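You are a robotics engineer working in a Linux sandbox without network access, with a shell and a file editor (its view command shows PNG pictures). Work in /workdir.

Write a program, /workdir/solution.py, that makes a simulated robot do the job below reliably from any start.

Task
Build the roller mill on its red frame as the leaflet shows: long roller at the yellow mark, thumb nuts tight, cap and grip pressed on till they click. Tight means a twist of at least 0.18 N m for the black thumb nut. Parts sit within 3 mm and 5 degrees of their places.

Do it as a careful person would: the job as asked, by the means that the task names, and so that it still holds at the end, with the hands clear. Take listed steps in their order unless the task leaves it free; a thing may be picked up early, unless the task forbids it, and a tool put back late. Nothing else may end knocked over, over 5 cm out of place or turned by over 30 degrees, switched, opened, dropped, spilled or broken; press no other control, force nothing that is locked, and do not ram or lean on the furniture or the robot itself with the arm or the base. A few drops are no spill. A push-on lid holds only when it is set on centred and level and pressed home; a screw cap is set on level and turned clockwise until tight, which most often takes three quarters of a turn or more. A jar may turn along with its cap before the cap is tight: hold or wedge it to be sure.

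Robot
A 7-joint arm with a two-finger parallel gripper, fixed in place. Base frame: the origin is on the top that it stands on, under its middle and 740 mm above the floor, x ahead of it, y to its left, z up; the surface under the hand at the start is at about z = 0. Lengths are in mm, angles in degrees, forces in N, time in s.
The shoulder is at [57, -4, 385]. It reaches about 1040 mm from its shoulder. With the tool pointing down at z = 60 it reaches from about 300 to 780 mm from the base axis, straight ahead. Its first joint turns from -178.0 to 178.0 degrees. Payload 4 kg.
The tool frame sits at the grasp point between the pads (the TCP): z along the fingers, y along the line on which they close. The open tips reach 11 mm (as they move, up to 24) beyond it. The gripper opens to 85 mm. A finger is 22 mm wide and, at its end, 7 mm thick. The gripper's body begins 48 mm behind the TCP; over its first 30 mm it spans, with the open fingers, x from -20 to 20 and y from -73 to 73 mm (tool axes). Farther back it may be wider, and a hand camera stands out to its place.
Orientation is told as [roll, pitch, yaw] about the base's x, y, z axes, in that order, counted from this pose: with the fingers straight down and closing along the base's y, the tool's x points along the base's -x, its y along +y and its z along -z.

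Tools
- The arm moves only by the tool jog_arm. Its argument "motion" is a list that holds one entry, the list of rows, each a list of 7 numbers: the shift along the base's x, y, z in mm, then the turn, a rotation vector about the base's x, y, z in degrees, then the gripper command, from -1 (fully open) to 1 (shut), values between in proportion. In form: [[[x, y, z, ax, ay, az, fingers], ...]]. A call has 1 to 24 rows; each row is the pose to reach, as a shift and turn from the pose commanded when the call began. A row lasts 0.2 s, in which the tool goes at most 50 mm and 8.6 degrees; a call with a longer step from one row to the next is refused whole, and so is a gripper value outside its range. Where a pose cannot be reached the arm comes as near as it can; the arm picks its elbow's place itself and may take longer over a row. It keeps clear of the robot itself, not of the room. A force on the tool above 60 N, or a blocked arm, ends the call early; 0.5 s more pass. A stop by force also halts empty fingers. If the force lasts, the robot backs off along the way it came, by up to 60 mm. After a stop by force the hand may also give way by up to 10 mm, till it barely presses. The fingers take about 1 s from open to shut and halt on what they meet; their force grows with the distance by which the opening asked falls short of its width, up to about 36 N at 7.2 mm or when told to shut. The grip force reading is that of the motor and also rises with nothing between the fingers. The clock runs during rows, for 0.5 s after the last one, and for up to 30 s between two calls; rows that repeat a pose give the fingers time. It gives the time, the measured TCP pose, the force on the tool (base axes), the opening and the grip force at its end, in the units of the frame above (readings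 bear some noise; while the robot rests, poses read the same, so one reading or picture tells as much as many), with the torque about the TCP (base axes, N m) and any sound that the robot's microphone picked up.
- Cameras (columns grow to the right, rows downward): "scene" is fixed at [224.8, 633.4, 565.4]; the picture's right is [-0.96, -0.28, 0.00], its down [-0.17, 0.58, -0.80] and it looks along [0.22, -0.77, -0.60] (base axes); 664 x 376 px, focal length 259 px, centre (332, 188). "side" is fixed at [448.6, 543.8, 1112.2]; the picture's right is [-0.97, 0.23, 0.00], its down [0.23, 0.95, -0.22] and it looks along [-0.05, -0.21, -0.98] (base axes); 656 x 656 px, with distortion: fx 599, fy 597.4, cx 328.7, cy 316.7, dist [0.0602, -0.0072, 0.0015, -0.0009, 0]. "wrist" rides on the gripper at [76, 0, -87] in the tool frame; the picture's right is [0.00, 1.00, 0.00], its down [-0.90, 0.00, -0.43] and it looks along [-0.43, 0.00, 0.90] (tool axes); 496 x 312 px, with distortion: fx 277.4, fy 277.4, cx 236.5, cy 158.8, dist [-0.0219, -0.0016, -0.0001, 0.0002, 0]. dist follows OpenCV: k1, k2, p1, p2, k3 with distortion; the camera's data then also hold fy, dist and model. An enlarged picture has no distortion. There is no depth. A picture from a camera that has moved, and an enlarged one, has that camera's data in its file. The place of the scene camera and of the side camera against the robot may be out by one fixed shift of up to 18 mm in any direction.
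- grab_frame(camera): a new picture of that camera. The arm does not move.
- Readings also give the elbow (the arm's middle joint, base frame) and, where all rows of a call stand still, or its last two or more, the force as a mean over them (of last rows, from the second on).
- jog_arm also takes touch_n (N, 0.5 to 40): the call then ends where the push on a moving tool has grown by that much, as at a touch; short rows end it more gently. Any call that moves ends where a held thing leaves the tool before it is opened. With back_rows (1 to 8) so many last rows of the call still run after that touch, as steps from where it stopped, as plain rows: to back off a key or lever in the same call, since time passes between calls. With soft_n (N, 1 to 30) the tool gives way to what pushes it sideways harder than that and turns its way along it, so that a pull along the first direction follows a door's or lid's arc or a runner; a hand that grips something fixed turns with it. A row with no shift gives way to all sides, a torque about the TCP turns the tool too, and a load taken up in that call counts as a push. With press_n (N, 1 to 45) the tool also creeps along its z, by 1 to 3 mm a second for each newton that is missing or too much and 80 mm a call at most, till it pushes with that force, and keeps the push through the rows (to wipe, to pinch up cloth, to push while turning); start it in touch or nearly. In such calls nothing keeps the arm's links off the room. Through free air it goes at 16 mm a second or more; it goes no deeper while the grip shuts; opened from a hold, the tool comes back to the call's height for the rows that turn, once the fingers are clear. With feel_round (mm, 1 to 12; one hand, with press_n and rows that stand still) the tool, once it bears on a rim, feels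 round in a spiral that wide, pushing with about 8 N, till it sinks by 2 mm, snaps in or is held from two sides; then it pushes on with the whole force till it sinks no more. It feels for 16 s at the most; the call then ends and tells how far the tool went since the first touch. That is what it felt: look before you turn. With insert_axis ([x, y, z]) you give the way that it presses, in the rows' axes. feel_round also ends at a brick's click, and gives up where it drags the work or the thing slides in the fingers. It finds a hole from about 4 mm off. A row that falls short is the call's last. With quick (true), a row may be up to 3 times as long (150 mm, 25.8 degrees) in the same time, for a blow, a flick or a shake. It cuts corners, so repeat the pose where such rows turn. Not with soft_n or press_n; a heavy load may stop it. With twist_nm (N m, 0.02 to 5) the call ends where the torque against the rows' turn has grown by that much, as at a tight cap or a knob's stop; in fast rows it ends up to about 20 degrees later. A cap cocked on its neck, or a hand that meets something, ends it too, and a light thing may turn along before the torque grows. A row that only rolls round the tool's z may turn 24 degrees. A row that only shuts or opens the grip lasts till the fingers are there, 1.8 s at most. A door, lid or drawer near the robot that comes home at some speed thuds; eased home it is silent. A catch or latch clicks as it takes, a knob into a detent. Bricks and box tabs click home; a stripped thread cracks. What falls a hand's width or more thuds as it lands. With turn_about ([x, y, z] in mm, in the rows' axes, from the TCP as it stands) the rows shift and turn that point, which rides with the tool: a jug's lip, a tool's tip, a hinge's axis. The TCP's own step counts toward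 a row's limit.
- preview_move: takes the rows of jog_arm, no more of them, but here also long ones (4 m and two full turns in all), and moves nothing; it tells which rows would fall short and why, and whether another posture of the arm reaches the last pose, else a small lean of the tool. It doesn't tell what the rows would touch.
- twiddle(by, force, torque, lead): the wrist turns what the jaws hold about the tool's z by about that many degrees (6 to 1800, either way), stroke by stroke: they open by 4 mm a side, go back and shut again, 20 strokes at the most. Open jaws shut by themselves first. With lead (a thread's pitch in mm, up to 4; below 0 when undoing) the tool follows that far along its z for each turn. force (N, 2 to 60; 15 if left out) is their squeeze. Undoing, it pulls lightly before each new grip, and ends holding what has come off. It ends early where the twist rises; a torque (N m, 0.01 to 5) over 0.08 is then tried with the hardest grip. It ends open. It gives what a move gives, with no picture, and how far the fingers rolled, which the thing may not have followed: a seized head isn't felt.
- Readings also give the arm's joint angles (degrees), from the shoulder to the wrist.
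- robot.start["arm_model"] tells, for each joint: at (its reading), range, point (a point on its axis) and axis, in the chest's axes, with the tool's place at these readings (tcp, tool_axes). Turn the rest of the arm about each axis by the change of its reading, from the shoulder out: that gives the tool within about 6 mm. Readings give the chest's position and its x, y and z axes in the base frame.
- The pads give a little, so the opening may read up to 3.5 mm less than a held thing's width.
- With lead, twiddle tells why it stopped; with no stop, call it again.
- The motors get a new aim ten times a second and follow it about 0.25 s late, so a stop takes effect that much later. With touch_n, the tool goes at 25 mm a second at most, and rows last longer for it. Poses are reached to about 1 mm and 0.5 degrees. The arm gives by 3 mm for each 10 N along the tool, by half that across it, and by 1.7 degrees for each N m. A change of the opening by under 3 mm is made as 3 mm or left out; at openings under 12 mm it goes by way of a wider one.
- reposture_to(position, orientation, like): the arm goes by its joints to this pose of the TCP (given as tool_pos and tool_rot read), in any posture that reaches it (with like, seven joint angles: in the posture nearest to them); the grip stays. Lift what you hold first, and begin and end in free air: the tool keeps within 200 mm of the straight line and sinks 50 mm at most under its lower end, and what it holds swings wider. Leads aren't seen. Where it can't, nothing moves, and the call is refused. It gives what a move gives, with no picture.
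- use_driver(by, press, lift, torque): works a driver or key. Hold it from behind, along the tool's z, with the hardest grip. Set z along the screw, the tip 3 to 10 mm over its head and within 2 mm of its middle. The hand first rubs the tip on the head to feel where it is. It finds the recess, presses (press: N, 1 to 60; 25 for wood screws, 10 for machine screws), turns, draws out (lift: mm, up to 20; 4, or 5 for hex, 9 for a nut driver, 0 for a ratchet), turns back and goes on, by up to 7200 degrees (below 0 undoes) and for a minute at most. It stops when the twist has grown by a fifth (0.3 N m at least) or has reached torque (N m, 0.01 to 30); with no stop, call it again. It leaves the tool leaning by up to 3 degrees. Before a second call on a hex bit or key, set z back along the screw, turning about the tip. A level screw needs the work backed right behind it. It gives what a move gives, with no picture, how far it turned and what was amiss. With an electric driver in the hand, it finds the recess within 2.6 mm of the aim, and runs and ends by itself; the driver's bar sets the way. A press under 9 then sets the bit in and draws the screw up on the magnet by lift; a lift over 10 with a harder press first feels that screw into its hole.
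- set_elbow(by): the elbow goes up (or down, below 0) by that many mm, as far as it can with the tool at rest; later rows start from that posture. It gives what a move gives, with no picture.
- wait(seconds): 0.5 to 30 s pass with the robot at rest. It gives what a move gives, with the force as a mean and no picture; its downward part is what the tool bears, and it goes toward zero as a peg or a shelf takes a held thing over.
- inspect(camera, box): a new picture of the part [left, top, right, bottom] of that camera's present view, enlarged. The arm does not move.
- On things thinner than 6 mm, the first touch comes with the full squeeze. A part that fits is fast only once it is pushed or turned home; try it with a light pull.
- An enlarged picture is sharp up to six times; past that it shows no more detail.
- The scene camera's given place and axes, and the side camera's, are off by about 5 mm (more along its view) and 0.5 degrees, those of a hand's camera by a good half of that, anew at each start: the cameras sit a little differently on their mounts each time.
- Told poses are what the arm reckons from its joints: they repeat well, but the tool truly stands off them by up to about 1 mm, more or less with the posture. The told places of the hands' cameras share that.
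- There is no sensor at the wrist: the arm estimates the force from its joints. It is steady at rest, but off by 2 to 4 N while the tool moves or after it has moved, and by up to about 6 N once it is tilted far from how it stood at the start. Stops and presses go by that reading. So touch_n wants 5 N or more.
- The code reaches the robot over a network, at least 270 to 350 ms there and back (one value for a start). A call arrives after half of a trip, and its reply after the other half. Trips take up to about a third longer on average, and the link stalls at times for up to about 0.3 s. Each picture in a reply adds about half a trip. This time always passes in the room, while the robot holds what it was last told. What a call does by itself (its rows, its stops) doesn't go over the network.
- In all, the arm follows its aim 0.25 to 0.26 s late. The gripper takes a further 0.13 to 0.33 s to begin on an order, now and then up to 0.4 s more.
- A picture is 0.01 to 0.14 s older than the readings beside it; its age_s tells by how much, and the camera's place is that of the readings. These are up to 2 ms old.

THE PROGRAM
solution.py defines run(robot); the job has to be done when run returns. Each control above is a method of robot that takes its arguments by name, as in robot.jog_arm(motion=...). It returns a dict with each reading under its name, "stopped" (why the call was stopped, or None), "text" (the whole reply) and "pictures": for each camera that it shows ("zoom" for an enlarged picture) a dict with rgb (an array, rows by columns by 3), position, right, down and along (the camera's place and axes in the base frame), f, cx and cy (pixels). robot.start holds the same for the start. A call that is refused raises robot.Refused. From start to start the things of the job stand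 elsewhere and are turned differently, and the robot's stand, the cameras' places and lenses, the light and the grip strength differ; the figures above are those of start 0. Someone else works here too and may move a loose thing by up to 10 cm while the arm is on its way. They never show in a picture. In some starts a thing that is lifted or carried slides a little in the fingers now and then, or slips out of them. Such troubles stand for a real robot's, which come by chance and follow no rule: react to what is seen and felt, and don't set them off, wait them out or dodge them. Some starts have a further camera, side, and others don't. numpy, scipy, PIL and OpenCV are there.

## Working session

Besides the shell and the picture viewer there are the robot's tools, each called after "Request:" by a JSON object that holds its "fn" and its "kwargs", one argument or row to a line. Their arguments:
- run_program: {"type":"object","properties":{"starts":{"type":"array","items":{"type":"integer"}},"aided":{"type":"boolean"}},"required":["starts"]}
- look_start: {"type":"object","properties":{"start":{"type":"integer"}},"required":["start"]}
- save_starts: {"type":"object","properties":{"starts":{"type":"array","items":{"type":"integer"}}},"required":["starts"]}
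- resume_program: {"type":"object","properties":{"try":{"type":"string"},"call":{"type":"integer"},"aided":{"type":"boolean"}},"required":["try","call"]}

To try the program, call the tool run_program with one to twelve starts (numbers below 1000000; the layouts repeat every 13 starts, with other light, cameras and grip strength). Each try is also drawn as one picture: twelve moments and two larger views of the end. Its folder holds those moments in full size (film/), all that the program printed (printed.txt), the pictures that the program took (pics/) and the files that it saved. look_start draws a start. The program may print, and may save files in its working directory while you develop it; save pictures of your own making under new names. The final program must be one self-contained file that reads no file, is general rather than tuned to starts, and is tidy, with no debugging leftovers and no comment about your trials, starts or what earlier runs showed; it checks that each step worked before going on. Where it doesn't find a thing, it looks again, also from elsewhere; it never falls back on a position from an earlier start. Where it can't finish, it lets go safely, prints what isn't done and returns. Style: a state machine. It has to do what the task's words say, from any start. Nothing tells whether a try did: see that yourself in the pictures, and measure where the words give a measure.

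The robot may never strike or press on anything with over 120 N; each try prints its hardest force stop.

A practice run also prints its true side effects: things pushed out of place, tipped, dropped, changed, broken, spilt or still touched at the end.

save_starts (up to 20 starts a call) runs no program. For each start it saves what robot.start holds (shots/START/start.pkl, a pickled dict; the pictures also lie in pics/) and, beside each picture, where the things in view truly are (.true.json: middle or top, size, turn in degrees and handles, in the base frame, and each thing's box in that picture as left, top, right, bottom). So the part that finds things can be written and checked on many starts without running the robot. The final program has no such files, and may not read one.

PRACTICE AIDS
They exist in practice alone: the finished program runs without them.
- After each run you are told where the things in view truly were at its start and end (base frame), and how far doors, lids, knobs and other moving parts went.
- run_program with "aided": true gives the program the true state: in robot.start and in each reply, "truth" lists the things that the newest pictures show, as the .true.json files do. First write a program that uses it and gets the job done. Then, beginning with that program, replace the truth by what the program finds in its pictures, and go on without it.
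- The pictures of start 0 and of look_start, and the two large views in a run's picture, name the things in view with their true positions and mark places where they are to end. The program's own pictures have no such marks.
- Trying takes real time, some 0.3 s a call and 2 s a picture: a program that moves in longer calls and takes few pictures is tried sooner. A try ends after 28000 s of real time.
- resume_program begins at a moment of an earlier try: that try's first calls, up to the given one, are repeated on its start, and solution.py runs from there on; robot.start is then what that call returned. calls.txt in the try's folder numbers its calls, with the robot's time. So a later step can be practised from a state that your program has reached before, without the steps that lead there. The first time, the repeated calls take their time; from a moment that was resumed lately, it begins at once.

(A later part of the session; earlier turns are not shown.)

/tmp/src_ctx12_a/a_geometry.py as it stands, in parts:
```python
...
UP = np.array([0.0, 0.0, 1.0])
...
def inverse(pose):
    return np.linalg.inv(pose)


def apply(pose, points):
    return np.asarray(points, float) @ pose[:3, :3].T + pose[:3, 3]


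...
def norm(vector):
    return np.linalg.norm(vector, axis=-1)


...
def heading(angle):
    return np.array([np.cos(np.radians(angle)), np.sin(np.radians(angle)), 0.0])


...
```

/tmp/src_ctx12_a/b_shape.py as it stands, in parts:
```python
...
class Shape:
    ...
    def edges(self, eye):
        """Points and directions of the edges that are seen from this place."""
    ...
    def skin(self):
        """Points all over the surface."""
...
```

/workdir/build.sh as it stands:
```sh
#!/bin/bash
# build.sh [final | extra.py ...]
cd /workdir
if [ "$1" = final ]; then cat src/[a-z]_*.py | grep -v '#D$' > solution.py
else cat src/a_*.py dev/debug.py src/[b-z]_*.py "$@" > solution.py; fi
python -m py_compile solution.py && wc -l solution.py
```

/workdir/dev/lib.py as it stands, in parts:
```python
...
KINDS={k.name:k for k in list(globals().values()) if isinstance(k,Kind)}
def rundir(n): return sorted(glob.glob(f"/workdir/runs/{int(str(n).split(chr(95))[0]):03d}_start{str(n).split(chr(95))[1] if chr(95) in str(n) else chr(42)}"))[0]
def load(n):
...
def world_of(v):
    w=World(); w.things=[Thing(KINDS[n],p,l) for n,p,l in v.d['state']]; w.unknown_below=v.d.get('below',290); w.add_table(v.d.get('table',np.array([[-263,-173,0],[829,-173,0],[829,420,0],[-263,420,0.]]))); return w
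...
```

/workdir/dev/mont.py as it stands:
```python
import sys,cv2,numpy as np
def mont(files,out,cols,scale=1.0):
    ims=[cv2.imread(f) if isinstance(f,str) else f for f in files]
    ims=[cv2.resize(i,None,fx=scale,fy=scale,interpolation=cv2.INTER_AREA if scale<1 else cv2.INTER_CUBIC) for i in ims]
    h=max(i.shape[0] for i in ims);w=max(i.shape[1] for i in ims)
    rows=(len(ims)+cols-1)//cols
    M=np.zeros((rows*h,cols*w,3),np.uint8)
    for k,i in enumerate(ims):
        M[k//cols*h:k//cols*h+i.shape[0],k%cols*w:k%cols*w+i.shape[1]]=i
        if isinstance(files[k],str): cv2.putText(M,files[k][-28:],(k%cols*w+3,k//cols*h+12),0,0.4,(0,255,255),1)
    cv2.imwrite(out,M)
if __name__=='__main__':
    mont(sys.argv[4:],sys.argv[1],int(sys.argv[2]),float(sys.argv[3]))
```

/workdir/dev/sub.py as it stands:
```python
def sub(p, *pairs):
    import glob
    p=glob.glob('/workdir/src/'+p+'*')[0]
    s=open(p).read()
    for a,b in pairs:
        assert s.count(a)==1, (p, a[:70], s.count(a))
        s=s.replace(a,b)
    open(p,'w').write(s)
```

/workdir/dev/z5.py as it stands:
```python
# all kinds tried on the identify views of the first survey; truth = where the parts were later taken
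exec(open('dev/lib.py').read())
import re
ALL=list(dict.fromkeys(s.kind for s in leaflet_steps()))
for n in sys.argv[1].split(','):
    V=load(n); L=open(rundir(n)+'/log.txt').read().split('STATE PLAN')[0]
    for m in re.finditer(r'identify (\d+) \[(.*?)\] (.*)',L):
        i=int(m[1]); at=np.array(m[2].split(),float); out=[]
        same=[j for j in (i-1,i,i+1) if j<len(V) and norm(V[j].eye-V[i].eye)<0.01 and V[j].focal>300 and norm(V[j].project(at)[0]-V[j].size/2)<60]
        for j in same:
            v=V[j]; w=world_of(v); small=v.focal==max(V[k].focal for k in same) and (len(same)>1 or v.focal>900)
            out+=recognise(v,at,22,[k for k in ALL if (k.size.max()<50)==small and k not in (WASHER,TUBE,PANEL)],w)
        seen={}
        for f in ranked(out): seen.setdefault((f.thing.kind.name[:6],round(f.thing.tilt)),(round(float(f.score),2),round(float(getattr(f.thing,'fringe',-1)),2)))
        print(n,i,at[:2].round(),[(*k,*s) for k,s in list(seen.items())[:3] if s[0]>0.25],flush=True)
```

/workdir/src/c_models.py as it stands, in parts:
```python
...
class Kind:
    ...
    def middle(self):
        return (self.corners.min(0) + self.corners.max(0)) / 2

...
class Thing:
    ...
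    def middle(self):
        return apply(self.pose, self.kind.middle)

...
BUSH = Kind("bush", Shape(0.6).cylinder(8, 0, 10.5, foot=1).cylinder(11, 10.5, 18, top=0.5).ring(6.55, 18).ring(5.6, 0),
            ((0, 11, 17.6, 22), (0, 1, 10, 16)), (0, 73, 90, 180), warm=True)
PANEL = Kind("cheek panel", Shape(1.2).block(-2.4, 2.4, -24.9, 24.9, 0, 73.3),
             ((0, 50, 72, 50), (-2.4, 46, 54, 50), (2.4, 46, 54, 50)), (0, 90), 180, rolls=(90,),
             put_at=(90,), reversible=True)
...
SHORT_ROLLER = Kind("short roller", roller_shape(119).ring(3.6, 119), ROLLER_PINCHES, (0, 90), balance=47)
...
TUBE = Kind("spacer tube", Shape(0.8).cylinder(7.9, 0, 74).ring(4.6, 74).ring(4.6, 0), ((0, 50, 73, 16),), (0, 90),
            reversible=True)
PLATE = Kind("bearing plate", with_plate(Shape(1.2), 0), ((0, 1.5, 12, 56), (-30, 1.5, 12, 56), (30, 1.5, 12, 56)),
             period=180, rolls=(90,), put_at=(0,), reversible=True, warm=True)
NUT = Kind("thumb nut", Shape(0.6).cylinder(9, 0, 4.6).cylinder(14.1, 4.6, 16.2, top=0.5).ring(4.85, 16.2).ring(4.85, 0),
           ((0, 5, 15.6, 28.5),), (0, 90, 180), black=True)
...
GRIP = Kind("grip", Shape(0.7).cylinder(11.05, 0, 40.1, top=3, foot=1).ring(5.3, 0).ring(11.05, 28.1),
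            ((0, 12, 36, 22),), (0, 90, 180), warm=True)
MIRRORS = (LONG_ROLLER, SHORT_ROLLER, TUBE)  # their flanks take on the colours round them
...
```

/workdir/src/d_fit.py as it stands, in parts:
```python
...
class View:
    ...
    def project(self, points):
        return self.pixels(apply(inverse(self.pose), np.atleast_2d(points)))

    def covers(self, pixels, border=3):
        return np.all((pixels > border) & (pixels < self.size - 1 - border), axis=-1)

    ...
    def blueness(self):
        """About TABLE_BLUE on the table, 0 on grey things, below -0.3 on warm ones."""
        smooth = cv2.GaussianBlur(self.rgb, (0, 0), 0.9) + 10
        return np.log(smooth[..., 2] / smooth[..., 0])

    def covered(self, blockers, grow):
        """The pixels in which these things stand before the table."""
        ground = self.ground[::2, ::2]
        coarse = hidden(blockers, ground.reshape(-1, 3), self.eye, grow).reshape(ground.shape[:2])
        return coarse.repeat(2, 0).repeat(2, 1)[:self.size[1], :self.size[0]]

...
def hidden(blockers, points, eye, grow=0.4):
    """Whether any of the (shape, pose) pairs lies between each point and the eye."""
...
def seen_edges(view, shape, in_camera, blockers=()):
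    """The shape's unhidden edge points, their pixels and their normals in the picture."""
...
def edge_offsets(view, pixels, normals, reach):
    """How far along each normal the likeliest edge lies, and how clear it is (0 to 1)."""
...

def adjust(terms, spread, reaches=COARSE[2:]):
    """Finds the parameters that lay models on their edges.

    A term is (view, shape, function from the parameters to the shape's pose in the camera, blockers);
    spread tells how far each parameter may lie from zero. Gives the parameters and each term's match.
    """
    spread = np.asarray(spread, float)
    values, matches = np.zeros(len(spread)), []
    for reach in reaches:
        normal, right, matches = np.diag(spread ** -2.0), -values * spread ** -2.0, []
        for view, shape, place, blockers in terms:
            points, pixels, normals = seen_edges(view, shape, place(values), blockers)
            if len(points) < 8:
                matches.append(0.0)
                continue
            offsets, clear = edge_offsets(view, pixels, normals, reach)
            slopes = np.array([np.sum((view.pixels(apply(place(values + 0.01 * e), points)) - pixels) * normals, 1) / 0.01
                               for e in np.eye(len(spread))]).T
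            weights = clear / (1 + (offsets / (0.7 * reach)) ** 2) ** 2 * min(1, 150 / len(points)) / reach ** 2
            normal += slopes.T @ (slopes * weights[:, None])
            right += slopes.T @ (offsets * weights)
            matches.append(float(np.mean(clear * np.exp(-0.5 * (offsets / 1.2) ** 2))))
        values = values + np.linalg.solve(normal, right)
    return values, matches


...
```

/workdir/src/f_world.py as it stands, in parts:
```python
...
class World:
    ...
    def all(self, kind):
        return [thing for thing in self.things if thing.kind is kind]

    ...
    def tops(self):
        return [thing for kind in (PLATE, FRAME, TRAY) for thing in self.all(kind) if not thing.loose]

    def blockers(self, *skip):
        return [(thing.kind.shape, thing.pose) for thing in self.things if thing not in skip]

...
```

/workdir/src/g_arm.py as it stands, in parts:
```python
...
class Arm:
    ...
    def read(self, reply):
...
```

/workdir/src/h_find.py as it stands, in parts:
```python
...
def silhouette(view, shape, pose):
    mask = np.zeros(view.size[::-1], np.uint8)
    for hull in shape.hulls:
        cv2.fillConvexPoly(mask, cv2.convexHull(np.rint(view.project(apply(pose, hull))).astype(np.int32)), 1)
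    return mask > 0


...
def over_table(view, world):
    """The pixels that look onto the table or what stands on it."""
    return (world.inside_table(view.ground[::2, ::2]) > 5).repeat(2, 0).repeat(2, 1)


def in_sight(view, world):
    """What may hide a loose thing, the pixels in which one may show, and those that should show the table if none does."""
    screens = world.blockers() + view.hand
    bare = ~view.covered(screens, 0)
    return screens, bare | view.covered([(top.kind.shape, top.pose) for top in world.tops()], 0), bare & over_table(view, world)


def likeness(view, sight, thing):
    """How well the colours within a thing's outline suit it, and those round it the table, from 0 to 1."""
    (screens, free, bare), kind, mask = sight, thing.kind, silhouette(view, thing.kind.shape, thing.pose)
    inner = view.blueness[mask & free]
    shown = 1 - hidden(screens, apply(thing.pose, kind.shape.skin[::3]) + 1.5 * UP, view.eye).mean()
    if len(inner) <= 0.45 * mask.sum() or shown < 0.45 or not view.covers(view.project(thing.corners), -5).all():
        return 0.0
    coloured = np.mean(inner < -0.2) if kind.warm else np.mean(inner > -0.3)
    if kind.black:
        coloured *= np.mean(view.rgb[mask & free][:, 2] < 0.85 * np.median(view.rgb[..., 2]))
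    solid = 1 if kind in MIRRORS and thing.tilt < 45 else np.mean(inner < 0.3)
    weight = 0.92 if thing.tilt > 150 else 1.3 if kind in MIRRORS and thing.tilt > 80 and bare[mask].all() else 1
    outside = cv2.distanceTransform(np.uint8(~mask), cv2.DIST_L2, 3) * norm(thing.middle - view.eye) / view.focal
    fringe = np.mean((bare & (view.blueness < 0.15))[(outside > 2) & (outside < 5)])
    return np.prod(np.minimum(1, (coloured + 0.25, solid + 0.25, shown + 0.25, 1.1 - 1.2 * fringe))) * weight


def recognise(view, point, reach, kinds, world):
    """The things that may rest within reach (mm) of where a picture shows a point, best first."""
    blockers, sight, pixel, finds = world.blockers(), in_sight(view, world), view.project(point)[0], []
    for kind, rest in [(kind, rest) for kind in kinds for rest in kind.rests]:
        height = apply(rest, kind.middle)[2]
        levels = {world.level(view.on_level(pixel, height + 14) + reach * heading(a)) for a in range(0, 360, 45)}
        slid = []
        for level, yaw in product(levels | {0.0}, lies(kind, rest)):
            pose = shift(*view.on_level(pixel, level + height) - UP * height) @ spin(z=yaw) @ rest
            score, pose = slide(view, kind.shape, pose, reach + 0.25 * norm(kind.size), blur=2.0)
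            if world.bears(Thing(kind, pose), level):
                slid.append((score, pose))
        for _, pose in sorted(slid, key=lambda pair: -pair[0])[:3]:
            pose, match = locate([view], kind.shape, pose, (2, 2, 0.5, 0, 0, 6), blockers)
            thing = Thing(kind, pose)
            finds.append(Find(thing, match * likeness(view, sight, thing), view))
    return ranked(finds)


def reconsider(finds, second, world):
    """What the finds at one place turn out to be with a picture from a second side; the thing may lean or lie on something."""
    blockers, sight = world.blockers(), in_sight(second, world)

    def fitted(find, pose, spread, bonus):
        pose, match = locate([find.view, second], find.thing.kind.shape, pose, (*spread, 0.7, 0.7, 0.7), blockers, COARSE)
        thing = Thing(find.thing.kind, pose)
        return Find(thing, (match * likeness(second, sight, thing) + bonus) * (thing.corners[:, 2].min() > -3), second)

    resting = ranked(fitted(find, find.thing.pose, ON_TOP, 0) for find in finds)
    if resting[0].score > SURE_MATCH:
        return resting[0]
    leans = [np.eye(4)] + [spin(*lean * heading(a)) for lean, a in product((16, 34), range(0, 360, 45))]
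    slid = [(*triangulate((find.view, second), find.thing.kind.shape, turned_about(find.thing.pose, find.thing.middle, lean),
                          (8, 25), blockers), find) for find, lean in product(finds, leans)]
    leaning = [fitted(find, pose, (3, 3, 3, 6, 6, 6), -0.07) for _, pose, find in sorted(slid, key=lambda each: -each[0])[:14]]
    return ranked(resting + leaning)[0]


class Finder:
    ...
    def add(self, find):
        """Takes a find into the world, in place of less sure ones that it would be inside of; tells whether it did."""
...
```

```bash
cd /workdir && export OMP_NUM_THREADS=1 && cat > /tmp/e5.py <<'EOF'
exec(open('dev/sub.py').read())
import glob
p=glob.glob('src/h_*')[0]; s=open(p).read()
a=s.index('def in_sight(view, world):'); b=s.index('def recognise(')
s=s[:a]+'''class Sight:
    """A picture, with what the known things hide of it."""

    def __init__(self, view, world):
        self.view, self.screens = view, world.blockers() + view.hand
        self.bare = ~view.covered(self.screens, 0)
        self.free = self.bare | view.covered([(top.kind.shape, top.pose) for top in world.tops()], 0)  # a loose thing may show here
        self.table = self.bare & over_table(view, world)

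    def likeness(self, thing):
        """How well the colours within a thing's outline suit it, and those round it the table, from 0 to 1."""
        view, kind = self.view, thing.kind
        mask = silhouette(view, kind.shape, thing.pose)
        inner = mask & self.free
        shown = 1 - hidden(self.screens, apply(thing.pose, kind.shape.skin[::3]) + 1.5 * UP, view.eye).mean()
        if inner.sum() <= 0.45 * mask.sum() or shown < 0.45 or not view.covers(view.project(thing.corners), -5).all():
            return 0.0
        coloured = np.mean(view.blueness[inner] < -0.2 if kind.warm else view.blueness[inner] > -0.3)
        if kind.black:
            coloured *= np.mean(view.rgb[inner][:, 2] < 0.85 * np.median(view.rgb[..., 2]))
        solid = 1 if kind in MIRRORS and thing.tilt < 45 else np.mean(view.blueness[inner] < 0.3)
        weight = 0.92 if thing.tilt > 150 else 1.3 if kind in MIRRORS and thing.tilt > 80 and self.bare[mask].all() else 1
        outside = cv2.distanceTransform(np.uint8(~mask), cv2.DIST_L2, 3) * norm(thing.middle - view.eye) / view.focal
        fringe = np.mean((self.table & (view.blueness < 0.15))[(outside > 2) & (outside < 5)])
        return np.prod(np.minimum(1, (coloured + 0.25, solid + 0.25, shown + 0.25, 1.1 - 1.2 * fringe))) * weight


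'''+s[b:]
s=s.replace('in_sight(view, world), view.project','Sight(view, world), view.project').replace('in_sight(second, world)','Sight(second, world)')
s=s.replace('likeness(view, sight, thing)','sight.likeness(thing)').replace('likeness(second, sight, thing)','sight.likeness(thing)')
open(p,'w').write(s)
EOF
python /tmp/e5.py; cat > dev/z10.py <<'EOF'
# identify lines of a range of a log, redone: z10.py RUN_START FROM TO KIND [least]
exec(open('dev/lib.py').read())
import re
n=sys.argv[1]; V=load(n); kind=KINDS[sys.argv[4]]; least=float(sys.argv[5]) if len(sys.argv)>5 else 0.3
for l in open(rundir(n)+'/log.txt'):
    m=re.search(r'identify (\d+) \[(.*?)\] (.*)',l)
    if not m or not int(sys.argv[2])<=int(m[1])<=int(sys.argv[3]): continue
    old=eval(m[3])[0]
    if old[2]<least: continue
    v=V[int(m[1])]; at=np.array(m[2].split(),float)
    fs=recognise(v,at,35,[kind],world_of(v))
    print(m[1],at.round(),'was',old,'now',[(f.thing.middle.round().tolist(),round(f.thing.tilt),round(float(f.score),2)) for f in fs[:1]],flush=True)
EOF
python dev/z10.py 38_66 260 590 bush 0.33
```

```text
261 [620. 451.  10.] was ('bush', 180, 0.42) now [([620.0, 457.0, 9.0], 180, 0.68)]
270 [621. 448.  10.] was ('bush', 180, 0.35) now [([620.0, 457.0, 9.0], 180, 0.69)]
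281 [563. 357.  38.] was ('bush', 73, 0.38) now [([604.0, 364.0, 38.0], 73, 0.38)]
285 [623. 355.  38.] was ('bush', 73, 0.34) now [([659.0, 361.0, 38.0], 73, 0.34)]
287 [679. 252.  38.] was ('bush', 90, 0.34) now [([682.0, 210.0, 51.0], 90, 0.34)]
289 [683. 352.  38.] was ('bush', 73, 0.33) now [([691.0, 360.0, 38.0], 73, 0.33)]
293 [743. 350.  38.] was ('bush', 73, 0.37) now [([752.0, 357.0, 38.0], 73, 0.37)]
299 [300. 250.  24.] was ('bush', 73, 0.44) now [([292.0, 251.0, 24.0], 73, 0.44)]
300 [360. 190.  24.] was ('bush', 73, 0.56) now [([351.0, 241.0, 127.0], 90, 0.32)]
301 [360. 250.  24.] was ('bush', 90, 0.45) now [([404.0, 262.0, 25.0], 90, 0.44)]
302 [420. 190.  24.] was ('bush', 73, 0.64) now [([410.0, 240.0, 127.0], 90, 0.36)]
303 [420. 250.  24.] was ('bush', 90, 0.46) now [([453.0, 262.0, 25.0], 90, 0.46)]
304 [480. 190.  24.] was ('bush', 73, 0.63) now [([527.0, 223.0, 10.0], 73, 0.12)]
305 [480. 250.  24.] was ('bush', 90, 0.47) now [([454.0, 262.0, 25.0], 90, 0.47)]
312 [390. 228. 126.] was ('bush', 73, 0.52) now [([416.0, 259.0, 24.0], 73, 0.44)]
314 [327. 228. 126.] was ('bush', 73, 0.33) now [([333.0, 266.0, 25.0], 90, 0.23)]
323 [619. 450.  10.] was ('bush', 180, 0.39) now [([620.0, 457.0, 9.0], 180, 0.7)]
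329 [621. 449.  10.] was ('bush', 180, 0.37) now [([620.0, 457.0, 9.0], 180, 0.68)]
335 [620. 451.  10.] was ('bush', 180, 0.41) now [([620.0, 457.0, 9.0], 180, 0.67)]
343 [327. 228. 126.] was ('bush', 73, 0.79) now [([319.0, 236.0, 126.0], 73, 0.19)]
344 [327. 212. 126.] was ('bush', 73, 0.62) now [([296.0, 180.0, 25.0], 90, 0.31)]
349 [619. 450.  10.] was ('bush', 180, 0.4) now [([620.0, 456.0, 9.0], 180, 0.7)]
364 [620. 451.  10.] was ('bush', 180, 0.41) now [([620.0, 457.0, 9.0], 180, 0.67)]
367 [453. 228. 126.] was ('bush', 90, 0.39) now [([456.0, 261.0, 25.0], 90, 0.38)]
368 [453. 212. 126.] was ('bush', 90, 0.38) now [([459.0, 261.0, 25.0], 90, 0.38)]
369 [390. 228. 126.] was ('bush', 90, 0.39) now [([405.0, 258.0, 25.0], 90, 0.38)]
371 [327. 228. 126.] was ('bush', 73, 0.45) now [([293.0, 256.0, 24.0], 73, 0.45)]
372 [327. 212. 126.] was ('bush', 73, 0.56) now [([319.0, 204.0, 126.0], 73, 0.44)]
377 [300. 250.  24.] was ('bush', 73, 0.43) now [([292.0, 250.0, 24.0], 73, 0.43)]
379 [360. 250.  24.] was ('bush', 90, 0.41) now [([407.0, 262.0, 25.0], 90, 0.41)]
380 [420. 190.  24.] was ('bush', 90, 0.35) now [([410.0, 241.0, 127.0], 90, 0.35)]
381 [420. 250.  24.] was ('bush', 90, 0.45) now [([452.0, 262.0, 25.0], 90, 0.45)]
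382 [480. 190.  24.] was ('bush', 73, 0.34) now [([526.0, 222.0, 10.0], 73, 0.11)]
383 [480. 250.  24.] was ('bush', 90, 0.46) now [([452.0, 262.0, 25.0], 90, 0.46)]
385 [557. 207.  38.] was ('bush', 73, 0.33) now [([533.0, 223.0, 10.0], 73, 0.28)]
387 [561. 307.  38.] was ('bush', 73, 0.42) now [([553.0, 287.0, 38.0], 73, 0.42)]
388 [563. 357.  38.] was ('bush', 73, 0.45) now [([556.0, 366.0, 38.0], 73, 0.44)]
393 [677. 202.  38.] was ('bush', 90, 0.33) now [([687.0, 211.0, 51.0], 90, 0.33)]
394 [679. 252.  38.] was ('bush', 90, 0.33) now [([689.0, 239.0, 51.0], 90, 0.33)]
428 [621. 450.  10.] was ('bush', 180, 0.39) now [([620.0, 457.0, 9.0], 180, 0.67)]
431 [453. 227. 126.] was ('bush', 90, 0.54) now [([457.0, 261.0, 25.0], 90, 0.54)]
433 [390. 228. 126.] was ('bush', 73, 0.55) now [([399.0, 201.0, 126.0], 73, 0.38)]
434 [390. 212. 126.] was ('bush', 73, 0.55) now [([398.0, 201.0, 126.0], 73, 0.37)]
435 [327. 228. 126.] was ('bush', 73, 0.45) now [([379.0, 201.0, 126.0], 73, 0.3)]
436 [327. 212. 126.] was ('bush', 73, 0.45) now [([376.0, 201.0, 126.0], 73, 0.29)]
441 [300. 190.  24.] was ('bush', 73, 0.34) now [([291.0, 200.0, 24.0], 73, 0.29)]
443 [360. 190.  24.] was ('bush', 0, 0.55) now [([406.0, 225.0, 125.0], 0, 0.47)]
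445 [420. 190.  24.] was ('bush', 0, 0.58) now [([406.0, 225.0, 125.0], 0, 0.49)]
459 [677. 202.  38.] was ('bush', 73, 0.45) now [([676.0, 224.0, 50.0], 73, 0.22)]
460 [679. 252.  38.] was ('bush', 73, 0.43) now [([673.0, 221.0, 50.0], 73, 0.43)]
477 [619. 449.  10.] was ('bush', 180, 0.4) now [([620.0, 457.0, 9.0], 180, 0.73)]
487 [621. 451.  10.] was ('bush', 180, 0.41) now [([620.0, 457.0, 9.0], 180, 0.66)]
490 [557. 207.  38.] was ('bush', 73, 0.33) now [([553.0, 200.0, 38.0], 73, 0.33)]
493 [563. 357.  38.] was ('bush', 90, 0.4) now [([578.0, 343.0, 37.0], 0, 0.22)]
494 [617. 205.  38.] was ('bush', 73, 0.38) now [([664.0, 195.0, 38.0], 73, 0.38)]
495 [619. 255.  38.] was ('bush', 73, 0.33) now [([611.0, 198.0, 38.0], 73, 0.33)]
498 [677. 202.  38.] was ('bush', 73, 0.33) now [([701.0, 194.0, 38.0], 73, 0.36)]
499 [679. 252.  38.] was ('bush', 90, 0.45) now [([677.0, 211.0, 51.0], 90, 0.45)]
502 [737. 200.  38.] was ('bush', 90, 0.4) now [([747.0, 206.0, 39.0], 90, 0.4)]
503 [739. 250.  38.] was ('bush', 90, 0.41) now [([747.0, 206.0, 39.0], 90, 0.41)]
510 [300. 250.  24.] was ('bush', 73, 0.43) now [([293.0, 249.0, 24.0], 73, 0.43)]
511 [360. 190.  24.] was ('bush', 73, 0.41) now [([348.0, 241.0, 127.0], 90, 0.31)]
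512 [360. 250.  24.] was ('bush', 90, 0.45) now [([404.0, 262.0, 25.0], 90, 0.44)]
513 [420. 190.  24.] was ('bush', 73, 0.45) now [([404.0, 241.0, 127.0], 90, 0.37)]
514 [420. 250.  24.] was ('bush', 90, 0.45) now [([456.0, 262.0, 25.0], 90, 0.45)]
516 [480. 250.  24.] was ('bush', 90, 0.46) now [([457.0, 262.0, 25.0], 90, 0.46)]
517 [453. 228. 126.] was ('bush', 90, 0.53) now [([436.0, 262.0, 25.0], 90, 0.52)]
518 [453. 212. 126.] was ('bush', 73, 0.93) now [([472.0, 205.0, 126.0], 73, 0.2)]
519 [390. 228. 126.] was ('bush', 90, 0.37) now [([422.0, 253.0, 25.0], 90, 0.36)]
520 [390. 212. 126.] was ('bush', 73, 0.58) now [([411.0, 248.0, 127.0], 90, 0.31)]
522 [327. 212. 126.] was ('bush', 73, 0.35) now [([369.0, 203.0, 126.0], 73, 0.35)]
532 [618. 451.  10.] was ('bush', 180, 0.41) now [([620.0, 457.0, 9.0], 180, 0.68)]
548 [621. 451.  10.] was ('bush', 180, 0.4) now [([620.0, 456.0, 9.0], 180, 0.68)]
574 [360. 250.  24.] was ('bush', 0, 0.49) now [([410.0, 223.0, 125.0], 0, 0.38)]
576 [420. 250.  24.] was ('bush', 73, 0.36) now [([413.0, 268.0, 24.0], 73, 0.36)]
577 [480. 190.  24.] was ('bush', 90, 0.36) now [([491.0, 186.0, 25.0], 90, 0.4)]
578 [480. 250.  24.] was ('bush', 90, 0.41) now [([458.0, 263.0, 25.0], 90, 0.41)]
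583 [453. 212. 126.] was ('bush', 73, 0.35) now [([462.0, 215.0, 126.0], 73, 0.36)]
```

```bash
cd /workdir && export OMP_NUM_THREADS=1 && grep -h "^\[[0-9]*\] found" runs/03[5-8]*/log.txt | python -c "
import sys,re
for l in sys.stdin:
    m=re.search(r'found (.*?) \[(.*?)\] (\S+) (\S+)',l); z=float(m[2].split()[2]); k=m[1]
    lim={'long roller':75,'short roller':62,'spacer tube':42,'cheek panel':40,'crank':26,'bearing plate':29,'grip':22}.get(k,21)
    if z>lim: print(l.strip())
"; for r in runs/03[5-8]*; do grep -H -B3 "^\[[0-9]*\] found" $r/log.txt | grep "second look" | python -c "
import sys,re
for l in sys.stdin:
    m=re.search(r'look (\d+) (\d+) (.*?) \[(.*?)\]',l); z=float(m[4].split()[2]); k=m[3]
    lim={'long roller':75,'short roller':62,'spacer tube':42,'cheek panel':40,'crank':26,'bearing plate':29,'grip':22}.get(k,21)
    if z>lim: print(l.strip()[:150])
"; done | head -40
```

```text
[398] found bush [362.38 251.89  38.96] 0.0 0.65
[804] found cheek panel [716.13 203.65  42.26] 90.0 0.74
[1654] found bush [561.28 199.06  37.23] 0.0 0.69
[2064] found spacer tube [399.46 252.09  78.15] 88.55 0.51
[1139] found spacer tube [622.65 319.87  65.03] 0.0 0.62
[2331] found thumb nut [286.85 218.56 123.66] 30.11 0.52
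[1025] found spacer tube [755.34 243.03  65.06] 0.0 0.59
[124] found short roller [496.52 191.71  73.61] 0.0 0.58
[2573] found spacer tube [702.36 320.03  65.03] 0.0 0.52
[1825] found bush [319.81 179.95  24.71] 90.0 0.43
[1972] found bush [286.05 197.51  23.64] 73.0 0.51
[2457] found bush [673.5  221.55  50.04] 73.0 0.35
[553] found bush [487.42 258.53  23.5 ] 0.0 0.66
[524] found short roller [496.57 190.99  73.47] 0.0 0.53
[1774] found bearing plate [390.35 221.27  36.15] 0.0 0.5
[2060] found bearing plate [691.12 360.95  86.2 ] 85.17 0.42
runs/035_start56/log.txt-[398]   second look 19 20 bush [362.38 251.89  38.96] tilt 0.0 score 0.65 from 0.64
runs/037_start58/log.txt-[804]   second look 153 160 cheek panel [716.13 203.65  42.26] tilt 90.0 score 0.74 from 0.75
runs/037_start58/log.txt-[1654]   second look 273 274 bush [561.28 199.06  37.23] tilt 0.0 score 0.69 from 0.25
runs/037_start59/log.txt-[2064]   second look 407 413 spacer tube [399.46 252.09  78.15] tilt 91.45 score 0.51 from 0.61
runs/037_start60/log.txt-[1139]   second look 181 182 spacer tube [622.65 319.87  65.03] tilt 0.0 score 0.62 from 0.43
runs/037_start60/log.txt-[2331]   second look 307 308 thumb nut [286.85 218.56 123.66] tilt 30.11 score 0.52 from 0.52
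runs/037_start61/log.txt-[1025]   second look 207 213 spacer tube [755.34 243.03  65.06] tilt 0.0 score 0.59 from 0.67
runs/037_start62/log.txt-[120]   second look 22 29 short roller [496.52 191.71  73.61] tilt 0.0 score 0.58 from 0.64
runs/038_start65/log.txt-[2573]   second look 168 171 spacer tube [702.36 320.03  65.03] tilt 0.0 score 0.52 from 0.37
runs/038_start66/log.txt-[1972]   second look 343 345 bush [286.05 197.51  23.64] tilt 73.0 score 0.51 from 0.79
runs/038_start66/log.txt-[2457]   second look 464 470 bush [732.62 208.72  30.9 ] tilt 68.58 score 0.29 from 0.22
runs/038_start66/log.txt-[2943]   second look 583 588 bush [461.97 215.28 125.78] tilt 73.0 score 0.2 from 0.35
runs/038_start68/log.txt-[553]   second look 70 71 bush [487.42 258.53  23.5 ] tilt 0.0 score 0.66 from 0.7
runs/038_start74/log.txt-[621]   second look 78 88 thumb nut [793.8  137.22  30.08] tilt 97.48 score 0.19 from 0.22
runs/038_start75/log.txt-[518]   second look 53 55 short roller [496.57 190.99  73.47] tilt 0.0 score 0.53 from 0.51
runs/038_start75/log.txt-[2060]   second look 276 285 bearing plate [678.86 363.09  56.  ] tilt 90.0 score 0.36 from 0.33
```

```bash
cd /workdir && export OMP_NUM_THREADS=1 && cat > /tmp/a5.py <<'EOF'
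exec(open('dev/lib.py').read())
def allround(view, thing, blockers):
    points, pixels, normals = seen_edges(view, thing.kind.shape, inverse(view.pose) @ thing.pose, blockers)
    offsets, clear = edge_offsets(view, pixels, normals, 1)
    support = clear * np.exp(-0.5*(offsets/1.2)**2)
    dirs=np.array([heading(a)[:2] for a in range(0,180,22)])
    w=(normals@dirs.T)**6
    return support.mean().round(2), ((support@w)/w.sum(0)).min().round(2)
real=[('35_56',19,BUSH,(362,252,39)),('35_56',20,BUSH,(362,252,39)),('37_58',153,PANEL,(716,204,42)),('37_58',160,PANEL,(716,204,42)),('37_58',274,BUSH,(561,199,37)),('37_59',407,TUBE,(399,252,78)),('37_60',181,TUBE,(623,320,65)),('37_60',182,TUBE,(623,320,65)),('37_60',307,NUT,(287,219,124)),('37_62',22,SHORT_ROLLER,(496,191,74)),('37_62',29,SHORT_ROLLER,(496,191,74)),('38_65',168,TUBE,(702,320,65)),('38_65',171,TUBE,(702,320,65)),('38_68',70,BUSH,(487,258,24)),('38_68',71,BUSH,(487,258,24))]
false=[('38_66',i,BUSH,p) for i,p in ((281,(604,364,38)),(299,(292,251,24)),(301,(404,262,25)),(305,(454,262,25)),(372,(319,204,126)),(388,(556,366,38)),(431,(457,261,25)),(460,(673,221,50)),(499,(677,211,51)),(517,(436,262,25)),(503,(747,206,39)))]+[('38_75',i,PLATE,(390,221,36)) for i in (183,185,187)]+[('38_75',180,GRIP,(300,250,24)),('38_75',185,GRIP,(360,250,24))]
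C={}
for tag,L in (('real',real),('false',false)):
  for n,i,k,p in L:
    if n not in C: C={n:load(n)}
    v=C[n][i]; w=world_of(v); f=recognise(v,np.array(p,float),20,[k],w)[0]
    print(tag,n,i,k.name,f.thing.middle.round(),round(f.thing.tilt),round(float(f.score),2),allround(v,f.thing,w.blockers()),flush=True)
EOF
python /tmp/a5.py
```

```text
real 35_56 19 bush [362. 252.  39.] 0 0.69 (np.float64(0.69), np.float64(0.64))
real 35_56 20 bush [362. 252.  39.] 0 0.6 (np.float64(0.6), np.float64(0.56))
real 37_58 153 cheek panel [716. 204.  42.] 90 0.75 (np.float64(0.74), np.float64(0.72))
real 37_58 160 cheek panel [717. 204.  42.] 90 0.73 (np.float64(0.73), np.float64(0.69))
real 37_58 274 bush [561. 199.  37.] 0 0.68 (np.float64(0.68), np.float64(0.59))
real 37_59 407 spacer tube [389. 249.  37.] 90 0.39 (np.float64(0.78), np.float64(0.51))
real 37_60 181 spacer tube [623. 320.  65.] 0 0.41 (np.float64(0.66), np.float64(0.58))
real 37_60 182 spacer tube [623. 320.  65.] 0 0.59 (np.float64(0.65), np.float64(0.57))
real 37_60 307 thumb nut [291. 218. 124.] 0 0.51 (np.float64(0.52), np.float64(0.5))
real 37_62 22 short roller [496. 192.  74.] 0 0.64 (np.float64(0.64), np.float64(0.56))
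real 37_62 29 short roller [497. 191.  74.] 0 0.51 (np.float64(0.51), np.float64(0.48))
real 38_65 168 spacer tube [702. 320.  65.] 0 0.5 (np.float64(0.69), np.float64(0.63))
real 38_65 171 spacer tube [702. 320.  65.] 0 0.47 (np.float64(0.58), np.float64(0.49))
real 38_68 70 bush [487. 259.  23.] 0 0.7 (np.float64(0.7), np.float64(0.68))
real 38_68 71 bush [488. 258.  24.] 0 0.62 (np.float64(0.62), np.float64(0.59))
false 38_66 281 bush [579. 365.  38.] 73 0.37 (np.float64(0.37), np.float64(0.01))
false 38_66 299 bush [292. 251.  24.] 73 0.44 (np.float64(0.44), np.float64(0.09))
false 38_66 301 bush [433. 262.  25.] 90 0.48 (np.float64(0.48), np.float64(0.29))
false 38_66 305 bush [454. 262.  25.] 90 0.46 (np.float64(0.46), np.float64(0.02))
false 38_66 372 bush [299. 180.  24.] 73 0.26 (np.float64(0.33), np.float64(0.01))
false 38_66 388 bush [555. 346.  38.] 73 0.42 (np.float64(0.42), np.float64(0.07))
false 38_66 431 bush [461. 261.  25.] 90 0.53 (np.float64(0.53), np.float64(0.03))
false 38_66 460 bush [675. 242.  50.] 73 0.41 (np.float64(0.4), np.float64(0.15))
false 38_66 499 bush [701. 194.  38.] 73 0.35 (np.float64(0.34), np.float64(0.05))
false 38_66 517 bush [454. 262.  25.] 90 0.51 (np.float64(0.51), np.float64(0.04))
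false 38_66 503 bush [747. 206.  39.] 90 0.4 (np.float64(0.4), np.float64(0.04))
false 38_75 183 bearing plate [390. 221.  36.] 0 0.53 (np.float64(0.52), np.float64(0.28))
false 38_75 185 bearing plate [390. 221.  36.] 0 0.53 (np.float64(0.53), np.float64(0.27))
false 38_75 187 bearing plate [390. 221.  36.] 0 0.51 (np.float64(0.51), np.float64(0.25))
false 38_75 180 grip [295. 254.  25.] 90 0.44 (np.float64(0.44), np.float64(0.38))
false 38_75 185 grip [367. 230.  41.] 90 0.36 (np.float64(0.36), np.float64(0.31))
```

```bash
cd /workdir && export OMP_NUM_THREADS=1 && cat > /tmp/e6.py <<'EOF'
exec(open('dev/sub.py').read())
sub('d_', ('''def adjust(terms, spread''','''def agreement(offsets, clear):
    """How well each point of a model's edges lies on an edge of the picture, from 0 to 1."""
    return clear * np.exp(-0.5 * (offsets / 1.2) ** 2)


def evenness(view, shape, pose, blockers):
    """The match of those of a shape's edges that run the worst way, as a share of the match of all."""
    _, pixels, normals = seen_edges(view, shape, inverse(view.pose) @ pose, blockers)
    if len(pixels) < 8:
        return 0.0
    agreed = agreement(*edge_offsets(view, pixels, normals, 1))
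    weights = (normals @ np.array([heading(a)[:2] for a in range(0, 180, 20)]).T) ** 6 + 1e-6
    return (agreed @ weights / weights.sum(0)).min() / max(agreed.mean(), 0.01)


def adjust(terms, spread'''),
('float(np.mean(clear * np.exp(-0.5 * (offsets / 1.2) ** 2)))','float(agreement(offsets, clear).mean())'))
sub('h_', ('''        return np.prod(np.minimum(1, (coloured + 0.25, solid + 0.25, shown + 0.25, 1.1 - 1.2 * fringe))) * weight
''','''        even = 1 if self.table[mask].all() else evenness(view, kind.shape, thing.pose, self.screens)
        return np.prod(np.minimum(1, np.add((coloured, solid, shown, even, 0.85 - 1.2 * fringe), 0.25))) * weight
'''),
('''"""How well the colours within a thing's outline suit it, and those round it the table, from 0 to 1."""''',
'''"""How much the picture looks as it would with this thing in it, apart from the match of its edges."""'''))
EOF
python /tmp/e6.py; python /tmp/a5.py | cut -c1-70; python dev/z10.py 38_66 260 590 bush 0.44 | cut -c1-110
```

```text
real 35_56 19 bush [362. 252.  39.] 0 0.69 (np.float64(0.69), np.float
real 35_56 20 bush [362. 252.  39.] 0 0.6 (np.float64(0.6), np.float64
real 37_58 153 cheek panel [716. 204.  42.] 90 0.75 (np.float64(0.74),
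real 37_58 160 cheek panel [717. 204.  42.] 90 0.73 (np.float64(0.73),
real 37_58 274 bush [561. 199.  37.] 0 0.68 (np.float64(0.68), np.floa
real 37_59 407 spacer tube [389. 249.  37.] 90 0.35 (np.float64(0.78),
real 37_60 181 spacer tube [623. 320.  65.] 0 0.41 (np.float64(0.66), 
real 37_60 182 spacer tube [623. 320.  65.] 0 0.59 (np.float64(0.65), 
real 37_60 307 thumb nut [291. 218. 124.] 0 0.51 (np.float64(0.52), np
real 37_62 22 short roller [496. 192.  74.] 0 0.64 (np.float64(0.64), 
real 37_62 29 short roller [497. 191.  74.] 0 0.51 (np.float64(0.51), 
real 38_65 168 spacer tube [702. 320.  65.] 0 0.5 (np.float64(0.69), n
real 38_65 171 spacer tube [702. 320.  65.] 0 0.47 (np.float64(0.58), 
real 38_68 70 bush [487. 259.  23.] 0 0.7 (np.float64(0.7), np.float64
real 38_68 71 bush [488. 258.  24.] 0 0.62 (np.float64(0.62), np.float
false 38_66 281 bush [579. 365.  38.] 73 0.11 (np.float64(0.37), np.fl
false 38_66 299 bush [292. 260.  24.] 73 0.3 (np.float64(0.41), np.flo
false 38_66 301 bush [433. 262.  25.] 90 0.41 (np.float64(0.48), np.fl
false 38_66 305 bush [435. 261.  23.] 0 0.19 (np.float64(0.21), np.flo
false 38_66 372 bush [299. 180.  24.] 73 0.08 (np.float64(0.33), np.fl
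false 38_66 388 bush [577. 342.  37.] 180 0.2 (np.float64(0.22), np.fl
false 38_66 431 bush [440. 259.  23.] 0 0.19 (np.float64(0.24), np.flo
false 38_66 460 bush [675. 242.  50.] 73 0.26 (np.float64(0.4), np.flo
false 38_66 499 bush [699. 194.  38.] 73 0.15 (np.float64(0.34), np.fl
false 38_66 517 bush [416. 260.  25.] 90 0.27 (np.float64(0.28), np.fl
false 38_66 503 bush [744. 192.  38.] 73 0.4 (np.float64(0.4), np.floa
false 38_75 183 bearing plate [390. 221.  36.] 0 0.41 (np.float64(0.52
false 38_75 185 bearing plate [376. 265.  28.] 90 0.5 (np.float64(0.5)
false 38_75 187 bearing plate [390. 221.  36.] 0 0.37 (np.float64(0.51
false 38_75 180 grip [295. 254.  25.] 90 0.44 (np.float64(0.44), np.fl
false 38_75 185 grip [367. 230.  41.] 90 0.36 (np.float64(0.36), np.fl
299 [300. 250.  24.] was ('bush', 73, 0.44) now [([292.0, 260.0, 24.0], 73, 0.33)]
300 [360. 190.  24.] was ('bush', 73, 0.56) now [([407.0, 227.0, 127.0], 90, 0.18)]
301 [360. 250.  24.] was ('bush', 90, 0.45) now [([404.0, 262.0, 25.0], 90, 0.37)]
302 [420. 190.  24.] was ('bush', 73, 0.64) now [([410.0, 240.0, 127.0], 90, 0.11)]
303 [420. 250.  24.] was ('bush', 90, 0.46) now [([406.0, 261.0, 25.0], 90, 0.18)]
304 [480. 190.  24.] was ('bush', 73, 0.63) now [([505.0, 224.0, 25.0], 90, 0.04)]
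305 [480. 250.  24.] was ('bush', 90, 0.47) now [([454.0, 262.0, 25.0], 90, 0.17)]
312 [390. 228. 126.] was ('bush', 73, 0.52) now [([416.0, 259.0, 24.0], 73, 0.35)]
343 [327. 228. 126.] was ('bush', 73, 0.79) now [([319.0, 236.0, 126.0], 73, 0.19)]
344 [327. 212. 126.] was ('bush', 73, 0.62) now [([296.0, 180.0, 25.0], 90, 0.29)]
371 [327. 228. 126.] was ('bush', 73, 0.45) now [([293.0, 258.0, 24.0], 73, 0.32)]
372 [327. 212. 126.] was ('bush', 73, 0.56) now [([319.0, 204.0, 126.0], 73, 0.27)]
381 [420. 250.  24.] was ('bush', 90, 0.45) now [([407.0, 259.0, 24.0], 73, 0.21)]
383 [480. 250.  24.] was ('bush', 90, 0.46) now [([462.0, 262.0, 25.0], 90, 0.17)]
388 [563. 357.  38.] was ('bush', 73, 0.45) now [([556.0, 366.0, 38.0], 73, 0.39)]
431 [453. 227. 126.] was ('bush', 90, 0.54) now [([419.0, 258.0, 25.0], 90, 0.26)]
433 [390. 228. 126.] was ('bush', 73, 0.55) now [([399.0, 201.0, 126.0], 73, 0.12)]
434 [390. 212. 126.] was ('bush', 73, 0.55) now [([404.0, 223.0, 127.0], 90, 0.15)]
435 [327. 228. 126.] was ('bush', 73, 0.45) now [([370.0, 224.0, 127.0], 90, 0.13)]
436 [327. 212. 126.] was ('bush', 73, 0.45) now [([376.0, 201.0, 126.0], 73, 0.11)]
443 [360. 190.  24.] was ('bush', 0, 0.55) now [([406.0, 225.0, 125.0], 0, 0.47)]
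445 [420. 190.  24.] was ('bush', 0, 0.58) now [([406.0, 225.0, 125.0], 0, 0.49)]
459 [677. 202.  38.] was ('bush', 73, 0.45) now [([676.0, 247.0, 51.0], 90, 0.17)]
499 [679. 252.  38.] was ('bush', 90, 0.45) now [([677.0, 211.0, 51.0], 90, 0.28)]
512 [360. 250.  24.] was ('bush', 90, 0.45) now [([404.0, 262.0, 25.0], 90, 0.37)]
513 [420. 190.  24.] was ('bush', 73, 0.45) now [([404.0, 241.0, 127.0], 90, 0.13)]
514 [420. 250.  24.] was ('bush', 90, 0.45) now [([405.0, 261.0, 25.0], 90, 0.2)]
516 [480. 250.  24.] was ('bush', 90, 0.46) now [([462.0, 262.0, 25.0], 90, 0.15)]
517 [453. 228. 126.] was ('bush', 90, 0.53) now [([436.0, 262.0, 25.0], 90, 0.27)]
518 [453. 212. 126.] was ('bush', 73, 0.93) now [([472.0, 205.0, 126.0], 73, 0.2)]
520 [390. 212. 126.] was ('bush', 73, 0.58) now [([411.0, 248.0, 127.0], 90, 0.19)]
574 [360. 250.  24.] was ('bush', 0, 0.49) now [([410.0, 223.0, 125.0], 0, 0.38)]
```

```bash
cd /workdir && export OMP_NUM_THREADS=1 && ./build.sh && python -c "
import ast,sys
src=open('solution.py').read(); ast.parse(src); print('ok')" && (python -m pyflakes solution.py 2>&1 | head); (timeout 500 python dev/z5.py 38_75 > /tmp/z5a.txt 2>&1 &) ; timeout 500 python dev/z5.py 38_73 | cut -c1-150; sleep 20; cut -c1-150 /tmp/z5a.txt | head -40
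```

```text
2562 solution.py
ok
python3.13: No module named pyflakes
38_73 18 [587.  57.] [('short ', 0, 0.69, -1.0), ('long r', 0, 0.6, -1.0), ('short ', 90, 0.28, -1.0)]
38_73 22 [278.  88.] [('crank', 0, 0.71, -1.0), ('crank', 161, 0.5, -1.0), ('crank', 90, 0.35, -1.0)]
38_73 23 [188. 289.] [('gear', 0, 0.71, -1.0), ('gear', 180, 0.43, -1.0), ('gear', 130, 0.35, -1.0)]
38_73 24 [467. 110.] [('gear', 0, 0.66, -1.0), ('gear', 180, 0.43, -1.0), ('gear', 130, 0.37, -1.0)]
38_73 25 [ 78. 411.] [('thumb ', 0, 0.57, -1.0), ('thumb ', 180, 0.32, -1.0), ('thumb ', 90, 0.27, -1.0)]
38_73 26 [425. 333.] [('bush', 0, 0.65, -1.0), ('bush', 180, 0.36, -1.0)]
38_73 27 [329. 302.] [('bush', 0, 0.69, -1.0), ('bush', 180, 0.41, -1.0), ('grip', 0, 0.29, -1.0)]
38_73 28 [253. 350.] [('cap', 0, 0.83, -1.0), ('cap', 180, 0.67, -1.0), ('bush', 0, 0.26, -1.0)]
38_73 29 [-57. 307.] []
38_73 31 [151. 401.] [('thumb ', 0, 0.57, -1.0), ('thumb ', 180, 0.32, -1.0)]
38_73 32 [ -8. 307.] []
38_73 34 [162. 392.] [('thumb ', 0, 0.58, -1.0), ('thumb ', 180, 0.32, -1.0)]
38_73 38 [640. 380.] [('bush', 0, 0.64, -1.0), ('bush', 180, 0.31, -1.0), ('cap', 0, 0.29, -1.0)]
38_73 39 [798. 336.] [('bush', 0, 0.69, -1.0)]
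38_73 41 [589. 108.] [('long r', 0, 0.46, -1.0), ('short ', 0, 0.45, -1.0)]
38_73 42 [ 583. -189.] []
38_73 43 [553. 125.] [('long r', 0, 0.49, -1.0), ('short ', 0, 0.48, -1.0)]
38_73 49 [-86. 314.] [('bearin', 0, 0.81, -1.0)]
38_73 50 [-11. 243.] [('grip', 90, 0.53, -1.0)]
38_75 17 [600. 102.] []
38_75 19 [518. 173.] [('short ', 0, 0.64, -1.0), ('long r', 0, 0.55, -1.0)]
38_75 20 [305. 342.] [('gear', 0, 0.71, -1.0), ('gear', 180, 0.44, -1.0)]
38_75 21 [235. 111.] [('gear', 0, 0.72, -1.0), ('gear', 180, 0.46, -1.0)]
38_75 23 [522. 277.] [('bush', 0, 0.65, -1.0), ('crank', 161, 0.29, -1.0), ('bush', 180, 0.29, -1.0)]
38_75 24 [509.  80.] [('bush', 0, 0.68, -1.0)]
38_75 26 [192. 347.] [('cap', 0, 0.75, -1.0), ('cap', 180, 0.64, -1.0), ('cap', 90, 0.3, -1.0)]
38_75 28 [403.  94.] [('bearin', 0, 0.8, -1.0)]
```

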